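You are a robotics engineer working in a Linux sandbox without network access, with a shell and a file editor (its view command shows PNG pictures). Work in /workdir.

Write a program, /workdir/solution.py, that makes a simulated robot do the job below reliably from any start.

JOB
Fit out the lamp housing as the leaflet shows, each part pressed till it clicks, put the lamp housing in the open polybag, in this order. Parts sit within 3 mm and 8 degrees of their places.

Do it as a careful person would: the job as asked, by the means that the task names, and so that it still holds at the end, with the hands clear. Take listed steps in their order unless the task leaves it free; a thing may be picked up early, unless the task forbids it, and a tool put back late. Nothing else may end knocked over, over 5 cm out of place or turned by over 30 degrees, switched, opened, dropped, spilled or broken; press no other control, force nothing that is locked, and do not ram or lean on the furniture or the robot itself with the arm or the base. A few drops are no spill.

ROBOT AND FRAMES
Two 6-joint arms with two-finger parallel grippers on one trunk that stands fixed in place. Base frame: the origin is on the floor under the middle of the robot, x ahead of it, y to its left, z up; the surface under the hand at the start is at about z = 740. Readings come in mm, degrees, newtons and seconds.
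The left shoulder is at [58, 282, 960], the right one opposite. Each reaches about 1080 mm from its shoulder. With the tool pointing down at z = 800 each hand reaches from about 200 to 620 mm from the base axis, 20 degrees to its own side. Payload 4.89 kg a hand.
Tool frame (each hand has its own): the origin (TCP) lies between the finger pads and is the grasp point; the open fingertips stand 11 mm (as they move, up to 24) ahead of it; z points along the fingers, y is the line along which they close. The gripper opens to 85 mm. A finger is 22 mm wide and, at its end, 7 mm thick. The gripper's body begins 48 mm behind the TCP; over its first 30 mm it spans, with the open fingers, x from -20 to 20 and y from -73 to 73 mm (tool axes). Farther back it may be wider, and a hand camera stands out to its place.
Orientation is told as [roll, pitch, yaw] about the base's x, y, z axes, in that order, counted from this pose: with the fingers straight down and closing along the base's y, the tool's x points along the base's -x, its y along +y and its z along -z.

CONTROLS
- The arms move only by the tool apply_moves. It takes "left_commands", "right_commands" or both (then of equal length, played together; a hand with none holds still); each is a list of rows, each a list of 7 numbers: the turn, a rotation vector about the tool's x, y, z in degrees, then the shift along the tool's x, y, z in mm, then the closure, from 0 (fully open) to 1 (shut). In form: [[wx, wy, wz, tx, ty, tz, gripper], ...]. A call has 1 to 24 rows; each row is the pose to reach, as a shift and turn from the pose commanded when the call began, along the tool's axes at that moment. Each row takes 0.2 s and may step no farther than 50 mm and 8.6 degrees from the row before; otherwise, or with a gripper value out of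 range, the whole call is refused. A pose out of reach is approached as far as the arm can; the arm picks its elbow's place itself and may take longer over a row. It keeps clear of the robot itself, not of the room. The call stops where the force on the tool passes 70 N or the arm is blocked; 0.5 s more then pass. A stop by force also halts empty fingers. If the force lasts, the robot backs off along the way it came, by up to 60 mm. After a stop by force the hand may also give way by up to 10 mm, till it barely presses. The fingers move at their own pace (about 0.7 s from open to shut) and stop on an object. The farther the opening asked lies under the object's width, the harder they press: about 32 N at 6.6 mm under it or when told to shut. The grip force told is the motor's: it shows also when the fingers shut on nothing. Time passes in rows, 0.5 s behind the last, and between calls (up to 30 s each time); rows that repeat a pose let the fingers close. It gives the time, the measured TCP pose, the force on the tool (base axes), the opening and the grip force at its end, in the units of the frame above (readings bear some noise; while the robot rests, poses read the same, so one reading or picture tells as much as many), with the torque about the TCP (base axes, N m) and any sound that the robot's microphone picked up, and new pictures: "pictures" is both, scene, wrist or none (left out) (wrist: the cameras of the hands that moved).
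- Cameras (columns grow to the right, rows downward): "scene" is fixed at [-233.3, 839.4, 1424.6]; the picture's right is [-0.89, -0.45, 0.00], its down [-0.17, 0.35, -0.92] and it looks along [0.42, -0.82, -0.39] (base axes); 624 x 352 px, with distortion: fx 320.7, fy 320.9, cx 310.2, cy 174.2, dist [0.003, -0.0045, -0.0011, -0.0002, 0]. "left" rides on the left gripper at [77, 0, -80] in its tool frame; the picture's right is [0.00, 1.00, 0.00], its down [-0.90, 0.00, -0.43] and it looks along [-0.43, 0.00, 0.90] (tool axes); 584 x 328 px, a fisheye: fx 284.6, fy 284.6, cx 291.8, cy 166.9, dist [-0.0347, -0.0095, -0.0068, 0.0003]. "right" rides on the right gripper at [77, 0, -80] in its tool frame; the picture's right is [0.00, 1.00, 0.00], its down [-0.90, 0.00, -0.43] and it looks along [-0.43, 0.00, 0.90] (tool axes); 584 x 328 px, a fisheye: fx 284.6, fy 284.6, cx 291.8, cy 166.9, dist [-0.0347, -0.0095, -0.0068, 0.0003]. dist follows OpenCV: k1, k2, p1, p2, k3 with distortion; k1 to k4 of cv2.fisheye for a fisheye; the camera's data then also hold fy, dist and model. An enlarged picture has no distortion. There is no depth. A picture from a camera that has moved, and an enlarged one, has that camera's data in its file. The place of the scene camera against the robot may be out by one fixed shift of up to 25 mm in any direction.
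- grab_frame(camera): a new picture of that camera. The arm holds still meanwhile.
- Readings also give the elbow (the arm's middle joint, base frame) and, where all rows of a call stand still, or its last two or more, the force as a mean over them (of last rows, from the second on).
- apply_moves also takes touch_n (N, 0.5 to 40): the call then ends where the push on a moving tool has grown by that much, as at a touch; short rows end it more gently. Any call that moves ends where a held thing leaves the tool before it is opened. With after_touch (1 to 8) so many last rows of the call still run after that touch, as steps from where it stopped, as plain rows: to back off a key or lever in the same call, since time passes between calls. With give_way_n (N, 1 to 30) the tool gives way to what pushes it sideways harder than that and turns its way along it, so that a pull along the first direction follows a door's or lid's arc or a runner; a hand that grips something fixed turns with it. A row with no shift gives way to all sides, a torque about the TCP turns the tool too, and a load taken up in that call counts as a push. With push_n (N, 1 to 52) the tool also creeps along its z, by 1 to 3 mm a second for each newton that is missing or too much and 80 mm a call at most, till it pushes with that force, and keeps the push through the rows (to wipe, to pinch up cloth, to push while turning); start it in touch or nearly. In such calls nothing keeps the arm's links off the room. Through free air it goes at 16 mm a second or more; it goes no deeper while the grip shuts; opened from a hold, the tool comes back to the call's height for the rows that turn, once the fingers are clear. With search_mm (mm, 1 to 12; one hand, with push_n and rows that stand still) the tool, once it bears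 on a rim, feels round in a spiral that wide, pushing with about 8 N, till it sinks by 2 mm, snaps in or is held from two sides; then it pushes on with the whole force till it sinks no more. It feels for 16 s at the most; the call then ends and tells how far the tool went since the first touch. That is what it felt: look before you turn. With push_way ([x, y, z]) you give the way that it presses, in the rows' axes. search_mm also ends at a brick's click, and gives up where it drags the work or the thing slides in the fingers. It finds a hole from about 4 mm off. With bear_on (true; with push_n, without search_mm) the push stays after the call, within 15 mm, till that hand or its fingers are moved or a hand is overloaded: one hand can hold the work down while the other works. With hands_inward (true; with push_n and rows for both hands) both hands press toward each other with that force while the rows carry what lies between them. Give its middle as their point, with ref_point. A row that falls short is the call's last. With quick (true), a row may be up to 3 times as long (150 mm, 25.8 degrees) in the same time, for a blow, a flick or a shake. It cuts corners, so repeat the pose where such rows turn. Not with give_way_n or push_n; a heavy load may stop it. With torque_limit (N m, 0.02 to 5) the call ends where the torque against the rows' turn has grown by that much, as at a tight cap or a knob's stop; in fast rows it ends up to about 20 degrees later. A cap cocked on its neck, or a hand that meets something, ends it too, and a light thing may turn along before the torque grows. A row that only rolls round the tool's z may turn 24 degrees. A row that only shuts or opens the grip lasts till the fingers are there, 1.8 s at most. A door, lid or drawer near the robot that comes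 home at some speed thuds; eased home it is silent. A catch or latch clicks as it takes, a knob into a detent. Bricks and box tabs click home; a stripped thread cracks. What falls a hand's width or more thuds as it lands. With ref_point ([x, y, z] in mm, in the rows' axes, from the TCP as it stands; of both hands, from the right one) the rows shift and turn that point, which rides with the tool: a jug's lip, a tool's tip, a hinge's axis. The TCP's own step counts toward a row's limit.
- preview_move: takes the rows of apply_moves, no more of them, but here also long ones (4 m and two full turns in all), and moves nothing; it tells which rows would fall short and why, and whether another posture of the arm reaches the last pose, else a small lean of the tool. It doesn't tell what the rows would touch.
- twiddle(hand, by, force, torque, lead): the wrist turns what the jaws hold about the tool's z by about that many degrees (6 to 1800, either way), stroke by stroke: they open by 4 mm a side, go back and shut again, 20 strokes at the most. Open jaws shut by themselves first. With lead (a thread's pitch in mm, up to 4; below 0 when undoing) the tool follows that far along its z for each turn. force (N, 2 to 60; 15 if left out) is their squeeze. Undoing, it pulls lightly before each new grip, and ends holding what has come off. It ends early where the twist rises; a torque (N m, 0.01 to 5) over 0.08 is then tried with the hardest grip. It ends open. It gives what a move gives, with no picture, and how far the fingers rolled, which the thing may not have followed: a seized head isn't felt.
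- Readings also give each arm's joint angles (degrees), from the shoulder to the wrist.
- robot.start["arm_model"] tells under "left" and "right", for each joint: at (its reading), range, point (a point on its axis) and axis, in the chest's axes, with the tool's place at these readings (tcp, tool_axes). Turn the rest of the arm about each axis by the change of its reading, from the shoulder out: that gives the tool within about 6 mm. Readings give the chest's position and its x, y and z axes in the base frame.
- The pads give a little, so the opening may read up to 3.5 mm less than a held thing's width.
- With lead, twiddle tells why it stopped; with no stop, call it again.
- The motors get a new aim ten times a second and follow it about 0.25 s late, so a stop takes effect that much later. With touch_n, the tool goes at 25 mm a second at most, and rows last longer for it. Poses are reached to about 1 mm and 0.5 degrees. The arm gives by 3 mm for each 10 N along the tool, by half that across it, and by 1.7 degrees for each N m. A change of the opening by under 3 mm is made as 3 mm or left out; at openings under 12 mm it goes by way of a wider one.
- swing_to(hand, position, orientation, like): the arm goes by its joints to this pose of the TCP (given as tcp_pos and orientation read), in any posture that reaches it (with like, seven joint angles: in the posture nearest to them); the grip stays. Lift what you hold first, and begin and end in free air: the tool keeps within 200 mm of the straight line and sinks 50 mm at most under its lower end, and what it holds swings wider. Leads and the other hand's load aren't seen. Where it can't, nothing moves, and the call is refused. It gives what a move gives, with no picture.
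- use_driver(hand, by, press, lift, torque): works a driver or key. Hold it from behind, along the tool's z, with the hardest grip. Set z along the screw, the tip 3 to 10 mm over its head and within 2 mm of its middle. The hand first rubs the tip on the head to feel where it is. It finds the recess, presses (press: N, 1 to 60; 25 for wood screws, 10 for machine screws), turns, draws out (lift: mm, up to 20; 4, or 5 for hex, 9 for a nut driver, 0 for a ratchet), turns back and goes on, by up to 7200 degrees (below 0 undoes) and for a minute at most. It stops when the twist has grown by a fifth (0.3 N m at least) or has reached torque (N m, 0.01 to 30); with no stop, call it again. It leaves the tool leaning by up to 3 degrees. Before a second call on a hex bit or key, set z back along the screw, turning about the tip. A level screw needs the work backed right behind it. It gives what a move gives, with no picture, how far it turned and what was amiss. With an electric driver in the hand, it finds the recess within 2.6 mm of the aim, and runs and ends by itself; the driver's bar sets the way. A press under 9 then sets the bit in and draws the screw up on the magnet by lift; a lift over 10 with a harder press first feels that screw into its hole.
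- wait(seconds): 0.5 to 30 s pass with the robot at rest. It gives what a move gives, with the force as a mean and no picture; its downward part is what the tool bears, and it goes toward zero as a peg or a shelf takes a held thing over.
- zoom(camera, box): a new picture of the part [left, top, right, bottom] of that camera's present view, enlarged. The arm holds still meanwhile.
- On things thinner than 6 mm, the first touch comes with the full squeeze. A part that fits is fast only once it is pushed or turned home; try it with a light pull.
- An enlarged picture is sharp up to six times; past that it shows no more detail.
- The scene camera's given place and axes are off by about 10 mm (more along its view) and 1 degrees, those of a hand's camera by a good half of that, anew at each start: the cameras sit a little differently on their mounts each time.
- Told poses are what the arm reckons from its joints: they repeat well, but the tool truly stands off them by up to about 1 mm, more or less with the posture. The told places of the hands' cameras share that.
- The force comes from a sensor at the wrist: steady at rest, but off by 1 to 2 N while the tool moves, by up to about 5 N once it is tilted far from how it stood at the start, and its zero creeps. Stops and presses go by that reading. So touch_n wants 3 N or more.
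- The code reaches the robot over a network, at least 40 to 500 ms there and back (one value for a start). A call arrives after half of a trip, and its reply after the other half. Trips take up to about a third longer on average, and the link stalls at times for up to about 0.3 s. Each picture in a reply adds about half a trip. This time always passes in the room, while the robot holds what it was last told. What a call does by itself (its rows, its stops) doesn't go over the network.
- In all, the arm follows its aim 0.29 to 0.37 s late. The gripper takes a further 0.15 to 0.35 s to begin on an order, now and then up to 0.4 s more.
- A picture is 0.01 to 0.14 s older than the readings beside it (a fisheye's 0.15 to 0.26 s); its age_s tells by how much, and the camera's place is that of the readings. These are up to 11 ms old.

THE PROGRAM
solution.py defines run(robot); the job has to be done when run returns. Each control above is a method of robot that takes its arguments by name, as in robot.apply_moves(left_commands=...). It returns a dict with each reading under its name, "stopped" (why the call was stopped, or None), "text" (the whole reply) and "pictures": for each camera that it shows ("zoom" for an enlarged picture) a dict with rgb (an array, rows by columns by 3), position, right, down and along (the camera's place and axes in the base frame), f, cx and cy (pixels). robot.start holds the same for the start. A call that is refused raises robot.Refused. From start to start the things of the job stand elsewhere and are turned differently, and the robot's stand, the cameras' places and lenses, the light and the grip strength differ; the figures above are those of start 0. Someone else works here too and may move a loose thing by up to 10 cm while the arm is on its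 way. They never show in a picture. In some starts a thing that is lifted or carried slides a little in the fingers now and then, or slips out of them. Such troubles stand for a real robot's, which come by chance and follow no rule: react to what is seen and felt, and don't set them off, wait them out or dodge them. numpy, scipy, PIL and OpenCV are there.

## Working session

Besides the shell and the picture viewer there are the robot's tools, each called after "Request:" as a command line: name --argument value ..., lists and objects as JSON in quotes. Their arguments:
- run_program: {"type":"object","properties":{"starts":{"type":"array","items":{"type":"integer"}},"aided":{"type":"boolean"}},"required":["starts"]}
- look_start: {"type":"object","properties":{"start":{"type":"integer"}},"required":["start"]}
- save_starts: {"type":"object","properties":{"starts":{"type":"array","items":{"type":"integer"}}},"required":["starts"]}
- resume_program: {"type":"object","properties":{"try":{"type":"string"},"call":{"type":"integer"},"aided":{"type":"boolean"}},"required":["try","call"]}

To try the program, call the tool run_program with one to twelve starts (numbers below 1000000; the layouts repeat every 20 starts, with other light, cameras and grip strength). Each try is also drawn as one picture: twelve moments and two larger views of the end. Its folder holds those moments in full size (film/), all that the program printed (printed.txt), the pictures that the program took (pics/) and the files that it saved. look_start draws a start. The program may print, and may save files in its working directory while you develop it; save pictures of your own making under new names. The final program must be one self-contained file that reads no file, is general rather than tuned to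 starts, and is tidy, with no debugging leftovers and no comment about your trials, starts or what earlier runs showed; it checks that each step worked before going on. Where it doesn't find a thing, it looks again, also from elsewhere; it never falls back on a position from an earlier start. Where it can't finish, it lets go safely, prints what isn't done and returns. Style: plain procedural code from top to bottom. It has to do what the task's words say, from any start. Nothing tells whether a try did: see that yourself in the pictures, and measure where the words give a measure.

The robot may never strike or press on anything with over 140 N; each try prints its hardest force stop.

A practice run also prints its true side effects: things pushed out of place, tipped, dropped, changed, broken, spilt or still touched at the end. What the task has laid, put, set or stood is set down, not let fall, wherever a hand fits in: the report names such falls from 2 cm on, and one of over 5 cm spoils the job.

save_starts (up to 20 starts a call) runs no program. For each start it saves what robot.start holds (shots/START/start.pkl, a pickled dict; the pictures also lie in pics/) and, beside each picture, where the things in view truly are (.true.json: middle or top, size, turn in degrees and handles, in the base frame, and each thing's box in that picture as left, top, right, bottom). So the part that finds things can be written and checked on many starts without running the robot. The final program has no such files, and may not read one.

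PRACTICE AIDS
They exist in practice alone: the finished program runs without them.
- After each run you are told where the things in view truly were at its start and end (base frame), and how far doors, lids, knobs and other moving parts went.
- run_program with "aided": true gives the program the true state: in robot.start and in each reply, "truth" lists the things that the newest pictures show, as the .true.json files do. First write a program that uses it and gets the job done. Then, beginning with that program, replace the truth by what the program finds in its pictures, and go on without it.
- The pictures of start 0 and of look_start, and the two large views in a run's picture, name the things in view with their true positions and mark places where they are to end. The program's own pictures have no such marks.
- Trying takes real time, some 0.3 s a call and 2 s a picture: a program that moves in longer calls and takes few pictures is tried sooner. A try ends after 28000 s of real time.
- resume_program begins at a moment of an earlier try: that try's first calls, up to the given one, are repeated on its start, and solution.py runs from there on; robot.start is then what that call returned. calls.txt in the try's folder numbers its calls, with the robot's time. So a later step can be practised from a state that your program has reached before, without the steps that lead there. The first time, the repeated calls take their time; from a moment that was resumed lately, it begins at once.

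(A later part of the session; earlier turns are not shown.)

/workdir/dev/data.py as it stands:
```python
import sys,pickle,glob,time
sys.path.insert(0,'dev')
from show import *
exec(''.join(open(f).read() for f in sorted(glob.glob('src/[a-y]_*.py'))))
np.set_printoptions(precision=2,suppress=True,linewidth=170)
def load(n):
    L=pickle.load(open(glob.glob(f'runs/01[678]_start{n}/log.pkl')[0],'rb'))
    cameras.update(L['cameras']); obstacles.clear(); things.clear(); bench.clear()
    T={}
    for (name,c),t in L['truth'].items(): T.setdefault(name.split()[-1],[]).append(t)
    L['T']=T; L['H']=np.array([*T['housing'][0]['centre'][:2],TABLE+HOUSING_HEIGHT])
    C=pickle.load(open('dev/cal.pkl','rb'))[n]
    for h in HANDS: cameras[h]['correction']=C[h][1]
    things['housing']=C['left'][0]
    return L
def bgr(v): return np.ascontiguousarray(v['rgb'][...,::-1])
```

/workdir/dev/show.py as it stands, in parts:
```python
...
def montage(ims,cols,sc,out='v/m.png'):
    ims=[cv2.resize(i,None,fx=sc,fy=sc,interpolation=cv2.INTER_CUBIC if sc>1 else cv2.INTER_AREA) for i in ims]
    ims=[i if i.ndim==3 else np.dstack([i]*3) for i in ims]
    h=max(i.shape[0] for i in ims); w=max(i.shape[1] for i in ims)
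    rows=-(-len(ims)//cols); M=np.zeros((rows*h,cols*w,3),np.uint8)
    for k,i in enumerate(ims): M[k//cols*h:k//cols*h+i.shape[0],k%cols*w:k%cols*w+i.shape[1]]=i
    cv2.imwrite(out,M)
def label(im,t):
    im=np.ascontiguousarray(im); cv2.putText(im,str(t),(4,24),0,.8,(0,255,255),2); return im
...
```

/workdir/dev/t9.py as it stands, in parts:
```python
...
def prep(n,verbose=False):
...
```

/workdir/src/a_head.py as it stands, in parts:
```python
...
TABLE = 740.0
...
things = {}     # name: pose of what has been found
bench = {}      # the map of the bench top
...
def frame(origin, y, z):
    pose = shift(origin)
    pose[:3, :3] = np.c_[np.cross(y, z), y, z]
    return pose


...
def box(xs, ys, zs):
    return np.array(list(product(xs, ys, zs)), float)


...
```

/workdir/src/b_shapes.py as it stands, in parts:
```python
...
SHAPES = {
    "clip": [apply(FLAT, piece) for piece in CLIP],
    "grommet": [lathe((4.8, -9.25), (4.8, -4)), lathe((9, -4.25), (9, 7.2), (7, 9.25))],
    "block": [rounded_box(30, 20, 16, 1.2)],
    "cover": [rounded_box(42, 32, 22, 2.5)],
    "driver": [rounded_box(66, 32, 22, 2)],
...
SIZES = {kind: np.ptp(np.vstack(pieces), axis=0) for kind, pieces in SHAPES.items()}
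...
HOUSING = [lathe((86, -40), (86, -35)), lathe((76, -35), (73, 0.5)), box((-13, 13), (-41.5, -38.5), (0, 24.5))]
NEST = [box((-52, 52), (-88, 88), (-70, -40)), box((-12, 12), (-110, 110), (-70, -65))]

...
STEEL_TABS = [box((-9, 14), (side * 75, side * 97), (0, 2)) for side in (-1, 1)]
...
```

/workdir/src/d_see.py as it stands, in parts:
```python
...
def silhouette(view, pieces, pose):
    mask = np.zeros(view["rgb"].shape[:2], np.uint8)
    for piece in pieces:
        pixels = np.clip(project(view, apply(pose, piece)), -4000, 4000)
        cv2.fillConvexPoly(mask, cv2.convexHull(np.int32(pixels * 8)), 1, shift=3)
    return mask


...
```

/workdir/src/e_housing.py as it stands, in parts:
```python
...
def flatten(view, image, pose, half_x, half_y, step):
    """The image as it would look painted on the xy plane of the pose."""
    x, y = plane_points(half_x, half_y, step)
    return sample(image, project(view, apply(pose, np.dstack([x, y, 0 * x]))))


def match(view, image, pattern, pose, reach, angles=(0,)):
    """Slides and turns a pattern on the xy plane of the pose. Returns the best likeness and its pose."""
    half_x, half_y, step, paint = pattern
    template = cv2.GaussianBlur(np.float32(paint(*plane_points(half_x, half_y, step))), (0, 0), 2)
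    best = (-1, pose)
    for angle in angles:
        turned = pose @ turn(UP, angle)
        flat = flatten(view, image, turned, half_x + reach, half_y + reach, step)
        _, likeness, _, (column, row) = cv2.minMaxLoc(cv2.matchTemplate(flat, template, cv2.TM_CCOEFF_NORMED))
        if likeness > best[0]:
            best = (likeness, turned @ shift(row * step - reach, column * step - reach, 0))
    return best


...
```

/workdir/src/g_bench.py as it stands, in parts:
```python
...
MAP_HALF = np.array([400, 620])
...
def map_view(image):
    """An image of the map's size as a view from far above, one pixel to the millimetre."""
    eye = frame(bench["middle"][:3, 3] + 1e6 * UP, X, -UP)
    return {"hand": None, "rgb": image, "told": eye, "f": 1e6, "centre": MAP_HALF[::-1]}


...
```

View /workdir/v/m.png

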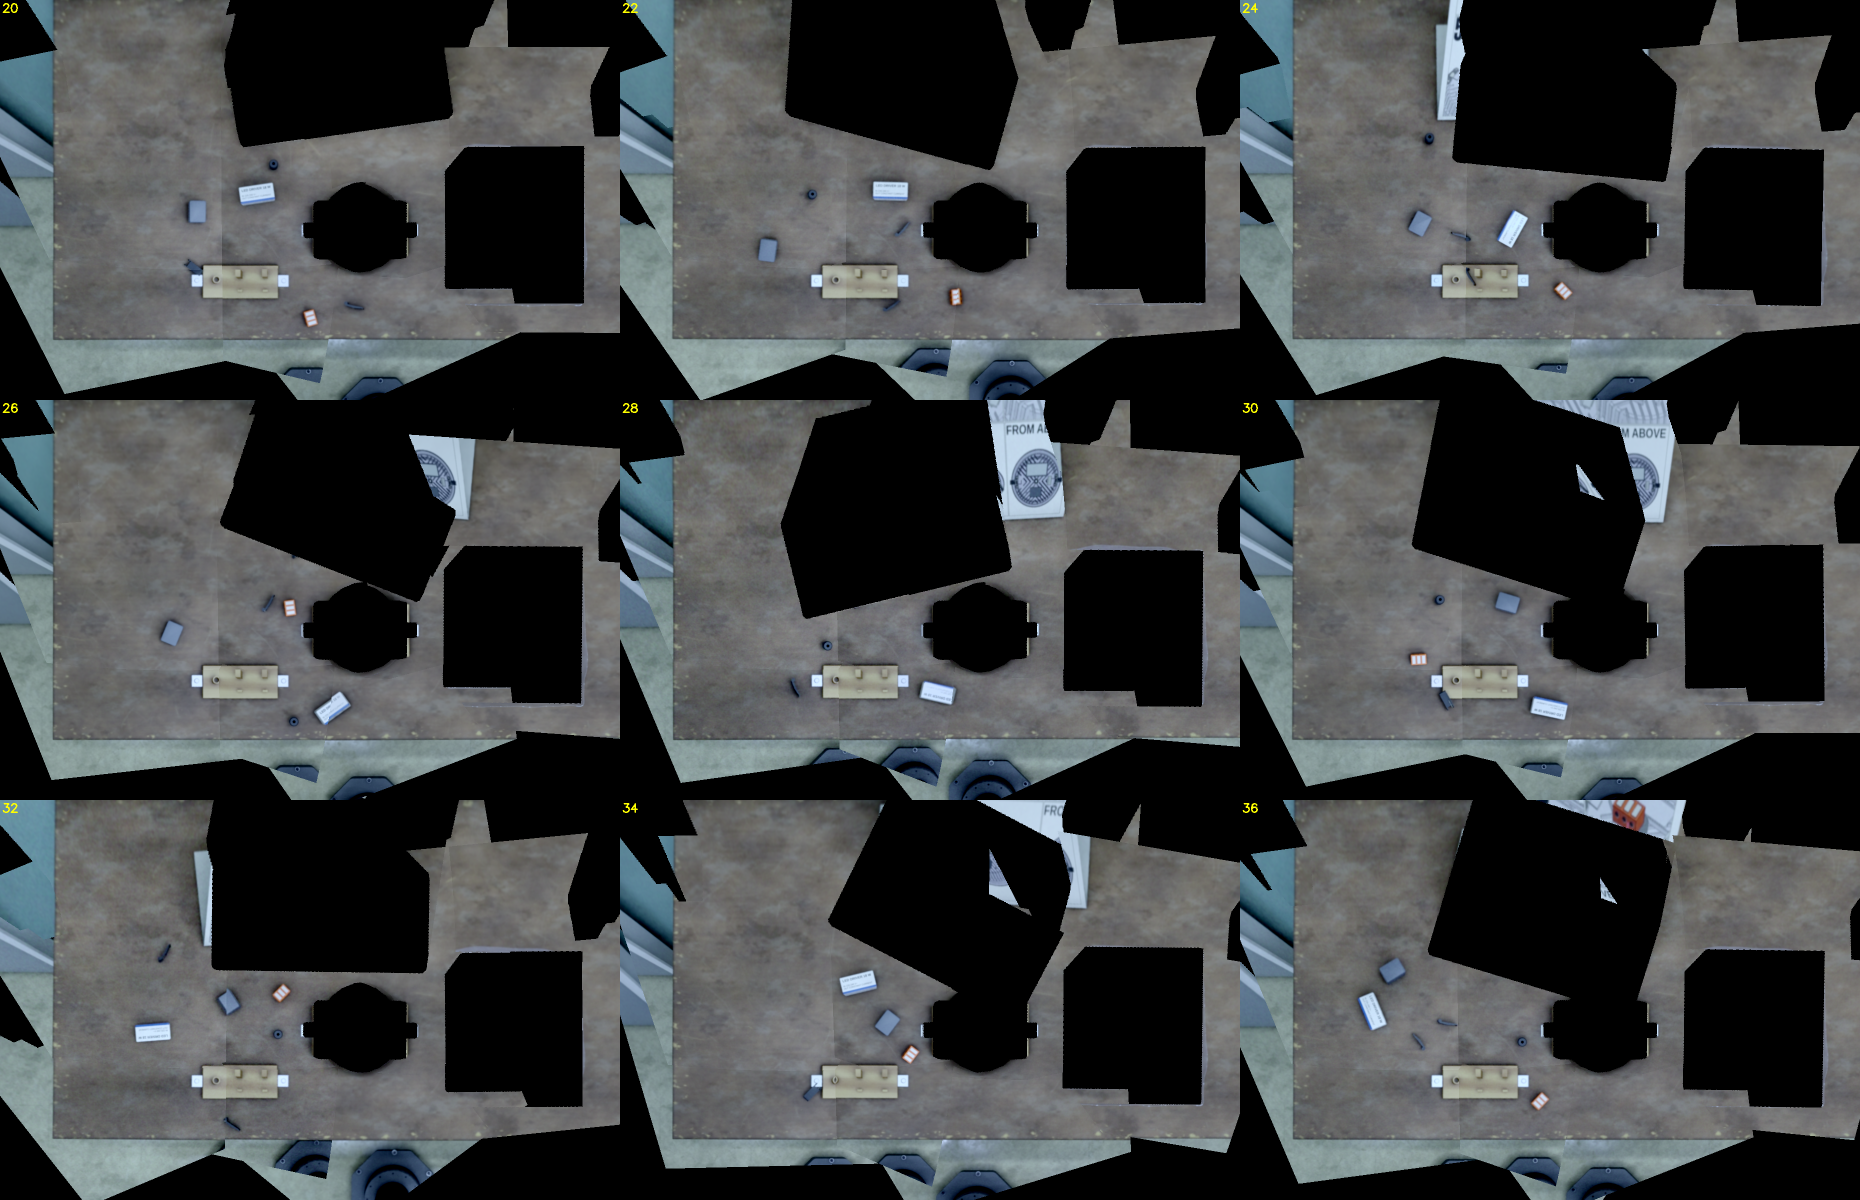

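```bash
cd /workdir && python3 - <<'E'
s=open('src/e_housing.py').read()
s=s.replace('''        flat = flatten(view, image, turned, half_x + reach, half_y + reach, step)
''','''        flat = flatten(view, image, turned, half_x + reach, half_y + reach, step)
        flat[::2] += 0.04  # a faint hatching, so that blank areas match nothing
''')
open('src/e_housing.py','w').write(s)
s=open('src/b_shapes.py').read()
s=s.replace("NEST = [box((-52, 52), (-88, 88), (-70, -40)), box((-12, 12), (-110, 110), (-70, -65))]","NEST = [box((-53, 53), (-92, 92), (-70, -40)), box((-12, 12), (-114, 114), (-70, -65))]")
open('src/b_shapes.py','w').write(s)
E
cat >> src/g_bench.py <<'E'
def blobs(mask):
    """The outlines of the patches of a mask of the map, as level points in the base frame."""
    mask = cv2.morphologyEx(np.uint8(mask), cv2.MORPH_CLOSE, np.ones((3, 3), np.uint8))
    outlines = cv2.findContours(mask, cv2.RETR_EXTERNAL, cv2.CHAIN_APPROX_SIMPLE)[0]
    return [np.float32(line[:, 0, ::-1] - MAP_HALF + bench["middle"][:2, 3]) for line in outlines]


def read_map():
    """Lists the loose parts that the map shows, takes them as obstacles, and notes where the bench is bare."""
    colours, known = bench["tones"], bench["quality"] > 0
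    cool, green, light = colours.transpose(2, 0, 1)
    wood = np.uint8(known & (abs(cool) < 0.12) & (cv2.blur(green, (5, 5)) < 0.035))
    count, labels, stats, _ = cv2.connectedComponentsWithStats(cv2.erode(wood, np.ones((7, 7), np.uint8)))
    bare = np.isin(labels, 1 + np.flatnonzero(stats[1:, cv2.CC_STAT_AREA] > 20000))
    top = cv2.fillConvexPoly(np.zeros_like(wood), cv2.convexHull(cv2.findNonZero(np.uint8(bare))), 1) > 0
    bench["space"] = cv2.distanceTransform(np.uint8(bare), cv2.DIST_L2, 3)
    tabs = cv2.dilate(silhouette(map_view(wood), STEEL_TABS, things["rack"]), np.ones((7, 7), np.uint8)) > 0
    usable, parts = top & known, []
    orange = cv2.dilate(np.uint8(cool < -0.55), np.ones((7, 7), np.uint8)) > 0
    white = cv2.morphologyEx(np.uint8((cool > 0.15) & (light > 0.35) & ~orange & ~tabs), cv2.MORPH_CLOSE, np.ones((7, 7), np.uint8))
    white = cv2.dilate(cv2.morphologyEx(white, cv2.MORPH_OPEN, np.ones((7, 7), np.uint8)), np.ones((13, 13), np.uint8)) > 0
    grey = (cool > 0.14) & (light < np.where(tabs, -0.05, 0.5))
    for family, mask in ((("block",), orange & (abs(cool) > 0.15)), (("driver",), white & (cool > 0.15) & ~tabs),
                         (("clip", "grommet", "cover"), grey & ~orange & ~white)):
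        for line in blobs(mask & usable):
            middle, sides, _ = cv2.minAreaRect(line)
            if cv2.contourArea(line) > 45 and max(sides) < 110:
                misfits = {kind: shape_misfit(kind, sides) for kind in family}
                parts.append({"middle": np.array([*middle, TABLE + 7]), "line": line, "misfits": misfits, "sides": sides})
    bench["parts"] = parts


def shape_misfit(kind, sides):
    """How much a patch with these sides differs from the nearest face of a part."""
    faces = [sorted(np.delete(SIZES[kind], axis)) for axis in range(3)]
    return min(norm(np.log(np.sort(sides) + 3) - np.log(np.add(face, 5))) for face in faces)


E
cat > dev/t10.py <<'E'
exec(open('dev/t9.py').read().split("if __name__")[0])
ims=[]
for n in range(20,40):
    L=prep(n,True); read_map()
    for p in bench['parts']:
        k=min(p['misfits'],key=p['misfits'].get)
        tr=min([(norm(np.array(t['centre'][:2])-p['middle'][:2]),kk) for kk in SHAPES for t in L['T'].get(kk,[])])
        if tr[1]!=k or tr[0]>5 or p['misfits'][k]>.3: print('    ',k,p['middle'],np.array(p['sides']),{a:round(b,2) for a,b in p['misfits'].items()},'truth %.1f %s'%tr)
    print('   n',len(bench['parts']))
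    t=bench['tones']
    im=np.uint8(np.clip(np.dstack([t[...,2]+t[...,0]/2,t[...,2]+2*t[...,1],t[...,2]-t[...,0]/2])*130+110,0,255)*(bench['quality']>0)[...,None])
    im[...,1][bench['space']>40]+=30
    for p in bench['parts']: cv2.polylines(im,[np.int32((p['line']+MAP_HALF-bench['middle'][:2,3])[:,::-1])],True,(0,0,255),1)
    if n%2: ims.append(label(im[::-1,::-1][100:,:1000],n))
montage(ims[:9],3,.63)
E
python3 dev/t10.py
```

```text
20 [-0.45  0.02] [-0.43  0.01] leaflet 0.93 [1009.16   40.64] -82 bag 0.84 [   3.73 -290.03] 0 rack 0.83 [-102.39  239.95] -0.3 3.3s
     block [531.99 107.66 747.  ] [29.26  6.59] {'block': np.float64(0.79)} truth 8.3 block
     driver [741.72 323.59 747.  ] [32. 33.] {'driver': np.float64(0.26)} truth 7.7 cover
     driver [544.72 101.09 747.  ] [ 5.06 13.91] {'driver': np.float64(1.44)} truth 7.7 block
     driver [535.32  98.29 747.  ] [ 5.06 13.91] {'driver': np.float64(1.44)} truth 3.2 block
     driver [526.02  95.53 747.  ] [ 5.08 14.01] {'driver': np.float64(1.43)} truth 12.3 block
     clip [ 880.44 -256.43  747.  ] [89.99  3.54] {'clip': np.float64(1.01), 'grommet': np.float64(1.86), 'cover': np.float64(1.57)} truth 418.0 clip
     clip [ 668.72 -450.41  747.  ] [97.  6.] {'clip': np.float64(0.9), 'grommet': np.float64(1.73), 'cover': np.float64(1.33)} truth 475.0 clip
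     cover [628.65 338.07 747.  ] [38.93 38.68] {'clip': np.float64(0.8), 'grommet': np.float64(0.83), 'cover': np.float64(0.16)} truth 9.3 clip
   n 12
21 [-0.41  0.02] [-0.48  0.02] leaflet 0.92 [1098.94   -9.87] -94 bag 0.84 [   3.79 -286.29] -0 rack 0.87 [-102.21  240.57] -0.4 3.6s
     block [826.32 245.74 747.  ] [33.29  9.26] {'block': np.float64(0.54)} truth 8.8 block
     driver [840.23 245.85 747.  ] [ 4.95 14.14] {'driver': np.float64(1.44)} truth 9.3 block
     driver [833.48 238.6  747.  ] [ 4.95 13.44] {'driver': np.float64(1.47)} truth 1.5 block
     driver [827.48 231.6  747.  ] [ 4.95 13.44] {'driver': np.float64(1.47)} truth 10.1 block
     clip [917.82 164.   747.  ] [33.6   7.23] {'clip': np.float64(0.29), 'grommet': np.float64(0.92), 'cover': np.float64(0.97)} truth 34.3 driver
     clip [ 619.59 -542.53  747.  ] [10.9  24.99] {'clip': np.float64(0.41), 'grommet': np.float64(0.53), 'cover': np.float64(0.72)} truth 543.2 grommet
   n 11
22 [-0.41 -0.  ] [-0.39  0.01] leaflet 0.93 [886.23 207.24] -105 bag 0.84 [   3.2 -293. ] 0 rack 0.87 [-102.2   240.67] 0.1 2.9s
     block [478.97  90.61 747.  ] [12. 35.] {'block': np.float64(0.35)} truth 7.4 block
     block [476.82 106.97 747.  ] [33.3  8.8] {'block': np.float64(0.58)} truth 9.2 block
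     driver [473.47  98.11 747.  ] [ 9. 16.] {'driver': np.float64(1.05)} truth 5.5 block
     clip [ 778.68 -208.91  747.  ] [85.02  3.66] {'clip': np.float64(0.96), 'grommet': np.float64(1.81), 'cover': np.float64(1.53)} truth 429.0 block
     clip [ 559.47 -402.39  747.  ] [ 2. 52.] {'clip': np.float64(0.97), 'grommet': np.float64(1.75), 'cover': np.float64(1.69)} truth 506.8 block
   n 10
23 [-0.48  0.03] [-0.46  0.02] leaflet 0.92 [978.52 100.09] -81 bag 0.84 [  -0.68 -287.63] -1 rack 0.81 [-101.55  239.9 ] -0.1 3.6s
     block [545.13 196.13 747.  ] [20.93  5.99] {'block': np.float64(0.85)} truth 8.1 block
     driver [553.51 187.83 747.  ] [13.  5.] {'driver': np.float64(1.48)} truth 8.5 block
     driver [544.01 186.33 747.  ] [ 5.09 14.14] {'driver': np.float64(1.43)} truth 1.9 block
     driver [534.51 184.83 747.  ] [13.  5.] {'driver': np.float64(1.48)} truth 11.0 block
   n 9
24 [-0.5   0.01] [-0.43  0.01] leaflet 0.95 [1035.84  166.21] -89 bag 0.85 [   1.05 -289.07] -1 rack 0.81 [-100.83  239.81] -0.2 2.9s
     block [585.51 131.93 747.  ] [34.48 14.59] {'block': np.float64(0.19)} truth 8.3 block
     driver [597.59 130.02 747.  ] [ 4.95 14.14] {'driver': np.float64(1.44)} truth 9.1 block
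     driver [590.84 123.27 747.  ] [ 4.24 14.14] {'driver': np.float64(1.52)} truth 1.9 block
     driver [583.84 116.77 747.  ] [ 4.95 13.44] {'driver': np.float64(1.47)} truth 10.3 block
     clip [620.21 311.93 747.  ] [35.59  7.16] {'clip': np.float64(0.27), 'grommet': np.float64(0.96), 'cover': np.float64(0.98)} truth 5.1 clip
   n 9
25 [-0.46  0.01] [-0.3   0.02] leaflet 0.86 [814.96  68.81] -96 bag 0.75 [  -1.34 -292.17] 0 rack 0.85 [-102.09  240.46] -0.1 3.1s
     block [654.92 430.09 747.  ] [38.33 22.36] {'block': np.float64(0.17)} truth 6.5 block
     driver [671.61 425.01 747.  ] [13.  5.] {'driver': np.float64(1.48)} truth 12.6 block
     driver [661.69 423.95 747.  ] [ 4.67 13.44] {'driver': np.float64(1.5)} truth 2.9 block
     driver [652.1  422.08 747.  ] [ 4.95 13.29] {'driver': np.float64(1.47)} truth 7.5 block
     clip [ 511.65 -349.61  747.  ] [51.01  3.52] {'clip': np.float64(0.71), 'grommet': np.float64(1.51), 'cover': np.float64(1.43)} truth 474.1 driver
   n 10
26 [-0.42  0.01] [-0.36  0.01] leaflet 0.93 [1052.04  -64.74] -95 bag 0.83 [   6.18 -287.19] -0 rack 0.88 [-102.88  239.84] -0.1 3.2s
     block [759.46 100.71 747.  ] [22.3   6.13] {'block': np.float64(0.83)} truth 10.0 block
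     driver [766.98  91.55 747.  ] [ 4.77 13.48] {'driver': np.float64(1.49)} truth 10.0 block
     driver [757.22  90.54 747.  ] [ 4.84 13.27] {'driver': np.float64(1.48)} truth 0.5 block
     driver [747.96  88.64 747.  ] [13.  5.] {'driver': np.float64(1.48)} truth 9.3 block
     clip [ 662.96 -498.86  747.  ] [12. 65.] {'clip': np.float64(0.46), 'grommet': np.float64(1.15), 'cover': np.float64(0.69)} truth 515.9 driver
     clip [ 612.   -496.16  747.  ] [ 7.99 29.38] {'clip': np.float64(0.34), 'grommet': np.float64(0.81), 'cover': np.float64(0.91)} truth 505.2 driver
   n 11
27 [-0.33  0.04] [-0.56  0.01] leaflet 0.94 [1010.12  184.31] -83 bag 0.85 [   2.16 -287.93] -1 rack 0.88 [-103.22  239.03] -0.6 3.5s
     driver [744.33 362.53 747.  ] [31. 29.] {'driver': np.float64(0.19)} truth 9.8 cover
     driver [595.33  34.03 747.  ] [14.  5.] {'driver': np.float64(1.44)} truth 11.3 block
     driver [585.83  34.03 747.  ] [14.  4.] {'driver': np.float64(1.56)} truth 1.8 block
     driver [576.33  33.53 747.  ] [13.  5.] {'driver': np.float64(1.48)} truth 7.7 block
   n 9
28 [-0.45  0.03] [-0.49  0.01] leaflet 0.92 [925.92  -0.03] -87 bag 0.84 [  -0.87 -287.84] -0 rack 0.88 [-102.55  239.22] -0.1 3.4s
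   n 6
29 [-0.44  0.02] [-0.41  0.02] leaflet 0.94 [1067.41  116.61] -92 bag 0.85 [   0.16 -289.53] -1 rack 0.82 [-103.21  238.97] -0.1 3.5s
     block [797.15 178.82 747.  ] [34.39 19.6 ] {'block': np.float64(0.1)} truth 9.8 block
     driver [812.96 166.56 747.  ] [13.    4.83] {'driver': np.float64(1.5)} truth 10.9 block
     driver [803.82 169.92 747.  ] [13.58  4.8 ] {'driver': np.float64(1.48)} truth 1.4 block
     driver [794.71 173.46 747.  ] [13.37  4.83] {'driver': np.float64(1.48)} truth 8.6 block
     cover [609.71 385.96 747.  ] [25.98 35.94] {'clip': np.float64(0.45), 'grommet': np.float64(0.56), 'cover': np.float64(0.09)} truth 3.9 clip
   n 9
30 [-0.43  0.02] [-0.42  0.03] leaflet 0.94 [1028.81   82.26] -91 bag 0.84 [   5.28 -289.61] 1 rack 0.81 [-103.58  240.14] 0.3 3.0s
     block [662.44 363.22 747.  ] [ 6.8  33.19] {'block': np.float64(0.76)} truth 6.4 block
     driver [653.51 353.13 747.  ] [ 5. 13.] {'driver': np.float64(1.48)} truth 10.2 block
     driver [653.01 362.13 747.  ] [ 5. 14.] {'driver': np.float64(1.44)} truth 3.1 block
     driver [652.01 372.13 747.  ] [14.  5.] {'driver': np.float64(1.44)} truth 10.0 block
     clip [ 664.01 -451.37  747.  ] [ 6. 84.] {'clip': np.float64(0.77), 'grommet': np.float64(1.61), 'cover': np.float64(1.26)} truth 551.3 clip
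     clip [578.27 310.68 747.  ] [51.28 17.33] {'clip': np.float64(0.23), 'grommet': np.float64(0.85), 'cover': np.float64(0.32)} truth 7.3 clip
   n 10
31 [-0.45  0.02] [-0.47  0.02] leaflet 0.92 [948.39 191.75] -92 bag 0.84 [   4.05 -286.77] -1 rack 0.85 [-103.08  239.99] 0.1 3.4s
     block [545.18 456.35 747.  ] [ 6.26 22.81] {'block': np.float64(0.82)} truth 8.4 block
     driver [551.08 443.15 747.  ] [13.86  4.92] {'driver': np.float64(1.46)} truth 8.6 block
     driver [542.28 447.55 747.  ] [13.86  4.92] {'driver': np.float64(1.46)} truth 1.8 block
     driver [533.58 452.15 747.  ] [14.31  4.92] {'driver': np.float64(1.44)} truth 11.2 block
   n 9
32 [-0.41  0.01] [-0.47  0.  ] leaflet 0.94 [851.25 163.82] -84 bag 0.85 [  -2.53 -290.23] 0 rack 0.86 [-102.14  240.57] -0.2 2.8s
     block [643.4  212.93 747.  ] [ 7.07 21.21] {'block': np.float64(0.74)} truth 9.5 block
     block [626.81 205.18 747.  ] [15.49 31.02] {'block': np.float64(0.13)} truth 9.4 block
     driver [643.65 200.18 747.  ] [13.44  4.24] {'driver': np.float64(1.55)} truth 10.3 block
     driver [636.65 207.18 747.  ] [13.44  4.24] {'driver': np.float64(1.55)} truth 0.7 block
     driver [630.15 213.68 747.  ] [13.44  4.24] {'driver': np.float64(1.55)} truth 8.9 block
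     clip [ 513.4  -397.57  747.  ] [ 4. 81.] {'clip': np.float64(0.89), 'grommet': np.float64(1.74), 'cover': np.float64(1.47)} truth 612.9 grommet
   n 11
33 [-0.46  0.03] [-0.44  0.03] leaflet 0.92 [929.92  31.39] -101 bag 0.83 [  -1.16 -287.64] -1 rack 0.83 [-101.86  239.73] -0.3 4.0s
     block [492.06   6.19 747.  ] [ 7.17 31.88] {'block': np.float64(0.73)} truth 9.7 block
     driver [626.49 325.   747.  ] [26. 34.] {'driver': np.float64(0.07)} truth 7.4 cover
     driver [506.66   6.78 747.  ] [14.21  5.53] {'driver': np.float64(1.38)} truth 9.9 block
     driver [499.49  13.   747.  ] [14.14  5.66] {'driver': np.float64(1.37)} truth 0.5 block
     driver [491.99  19.5  747.  ] [14.21  5.47] {'driver': np.float64(1.39)} truth 9.6 block
     cover [630.95 309.89 747.  ] [36.01 29.95] {'clip': np.float64(0.57), 'grommet': np.float64(0.62), 'cover': np.float64(0.21)} truth 8.3 cover
   n 10
34 [-0.4  0. ] [-0.44  0.02] leaflet 0.96 [1015.69 -107.78] -93 bag 0.84 [   3.08 -286.44] -1 rack 0.83 [-103.26  240.47] 0.3 4.2s
     block [618.8   45.53 747.  ] [ 8.88 32.45] {'block': np.float64(0.57)} truth 7.6 block
     driver [620.81  32.18 747.  ] [13.8  5.2] {'driver': np.float64(1.43)} truth 9.0 block
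     driver [612.91  37.98 747.  ] [14.   5.2] {'driver': np.float64(1.42)} truth 2.3 block
     driver [605.15  43.8  747.  ] [14.  5.] {'driver': np.float64(1.44)} truth 11.0 block
     clip [ 829.64 -359.71  747.  ] [68.03  2.66] {'clip': np.float64(0.95), 'grommet': np.float64(1.79), 'cover': np.float64(1.62)} truth 419.2 clip
     cover [542.63 233.24 747.  ] [29.49 49.86] {'clip': np.float64(0.58), 'grommet': np.float64(0.88), 'cover': np.float64(0.18)} truth 4.0 clip
     clip [ 517.89 -542.16  747.  ] [11.65 24.07] {'clip': np.float64(0.39), 'grommet': np.float64(0.47), 'cover': np.float64(0.69)} truth 589.2 block
   n 11
35 [-0.45  0.03] [-0.47  0.02] leaflet 0.94 [1069.88  101.78] -89 bag 0.83 [   2.17 -294.57] 0 rack 0.82 [-102.31  239.53] 0.2 4.1s
     driver [851.29 418.94 747.  ] [ 4.81 13.44] {'driver': np.float64(1.48)} truth 12.4 block
     driver [831.81 416.8  747.  ] [ 4.67 13.29] {'driver': np.float64(1.5)} truth 7.2 block
     clip [ 880.5  -158.03  747.  ] [93.  4.] {'clip': np.float64(0.99), 'grommet': np.float64(1.84), 'cover': np.float64(1.53)} truth 169.4 driver
     clip [ 662.5  -352.03  747.  ] [ 3. 60.] {'clip': np.float64(0.85), 'grommet': np.float64(1.67), 'cover': np.float64(1.53)} truth 404.6 driver
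   n 10
36 [-0.37 -0.01] [-0.5   0.01] leaflet 0.91 [933.07  40.61] -102 bag 0.84 [   0.54 -287.86] -1 rack 0.88 [-103.25  239.96] -0.1 3.3s
     block [527.17  76.04 747.  ] [ 6.99 20.51] {'block': np.float64(0.75)} truth 8.0 block
     driver [527.79  63.26 747.  ] [13.44  4.24] {'driver': np.float64(1.55)} truth 10.3 block
     driver [520.29  69.76 747.  ] [13.44  4.24] {'driver': np.float64(1.55)} truth 1.4 block
     driver [513.54  76.51 747.  ] [13.44  4.95] {'driver': np.float64(1.47)} truth 9.3 block
   n 9
37 [-0.42  0.02] [-0.45 -0.01] leaflet 0.93 [ 973.26 -144.71] -92 bag 0.84 [   5.96 -285.97] -1 rack 0.75 [-102.09  241.54] -0.1 4.0s
     block [666.06 142.77 747.  ] [ 8.14 22.85] {'block': np.float64(0.63)} truth 13.2 block
     driver [675.99 165.63 747.  ] [ 5.01 13.93] {'driver': np.float64(1.44)} truth 11.7 block
     driver [672.25 156.58 747.  ] [ 4.92 13.42] {'driver': np.float64(1.47)} truth 2.0 block
     driver [668.75 147.52 747.  ] [ 5.01 13.56] {'driver': np.float64(1.46)} truth 7.8 block
   n 9
38 [-0.44  0.01] [-0.43  0.01] leaflet 0.93 [943.51 -37.1 ] -79 bag 0.84 [   4.37 -286.37] -1 rack 0.84 [-103.73  240.31] -0.2 3.3s
     driver [706.17 305.59 747.  ] [13.53  5.1 ] {'driver': np.float64(1.45)} truth 10.9 block
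     driver [704.29 315.01 747.  ] [13.53  5.1 ] {'driver': np.float64(1.45)} truth 1.6 block
     driver [702.27 324.61 747.  ] [13.73  5.1 ] {'driver': np.float64(1.44)} truth 8.6 block
     clip [655.49  67.15 747.  ] [33.01 16.8 ] {'clip': np.float64(0.2), 'grommet': np.float64(0.45), 'cover': np.float64(0.31)} truth 64.4 driver
     clip [ 546.27 -278.39  747.  ] [107.   1.] {'clip': np.float64(1.49), 'grommet': np.float64(2.33), 'cover': np.float64(2.09)} truth 231.1 cover
     cover [546.52 289.36 747.  ] [35.36 36.06] {'clip': np.float64(0.72), 'grommet': np.float64(0.72), 'cover': np.float64(0.19)} truth 3.7 clip
     clip [ 512.46 -489.88  747.  ] [ 8.06 18.86] {'clip': np.float64(0.21), 'grommet': np.float64(0.73), 'cover': np.float64(1.04)} truth 440.9 cover
   n 11
39 [-0.38  0.03] [-0.39  0.02] leaflet 0.90 [957.    63.93] -76 bag 0.84 [  -0.1  -286.45] -1 rack 0.88 [-102.81  240.11] -0.4 3.8s
     block [796.85 384.74 747.  ] [23.16 38.87] {'block': np.float64(0.18)} truth 7.9 block
   n 6
```

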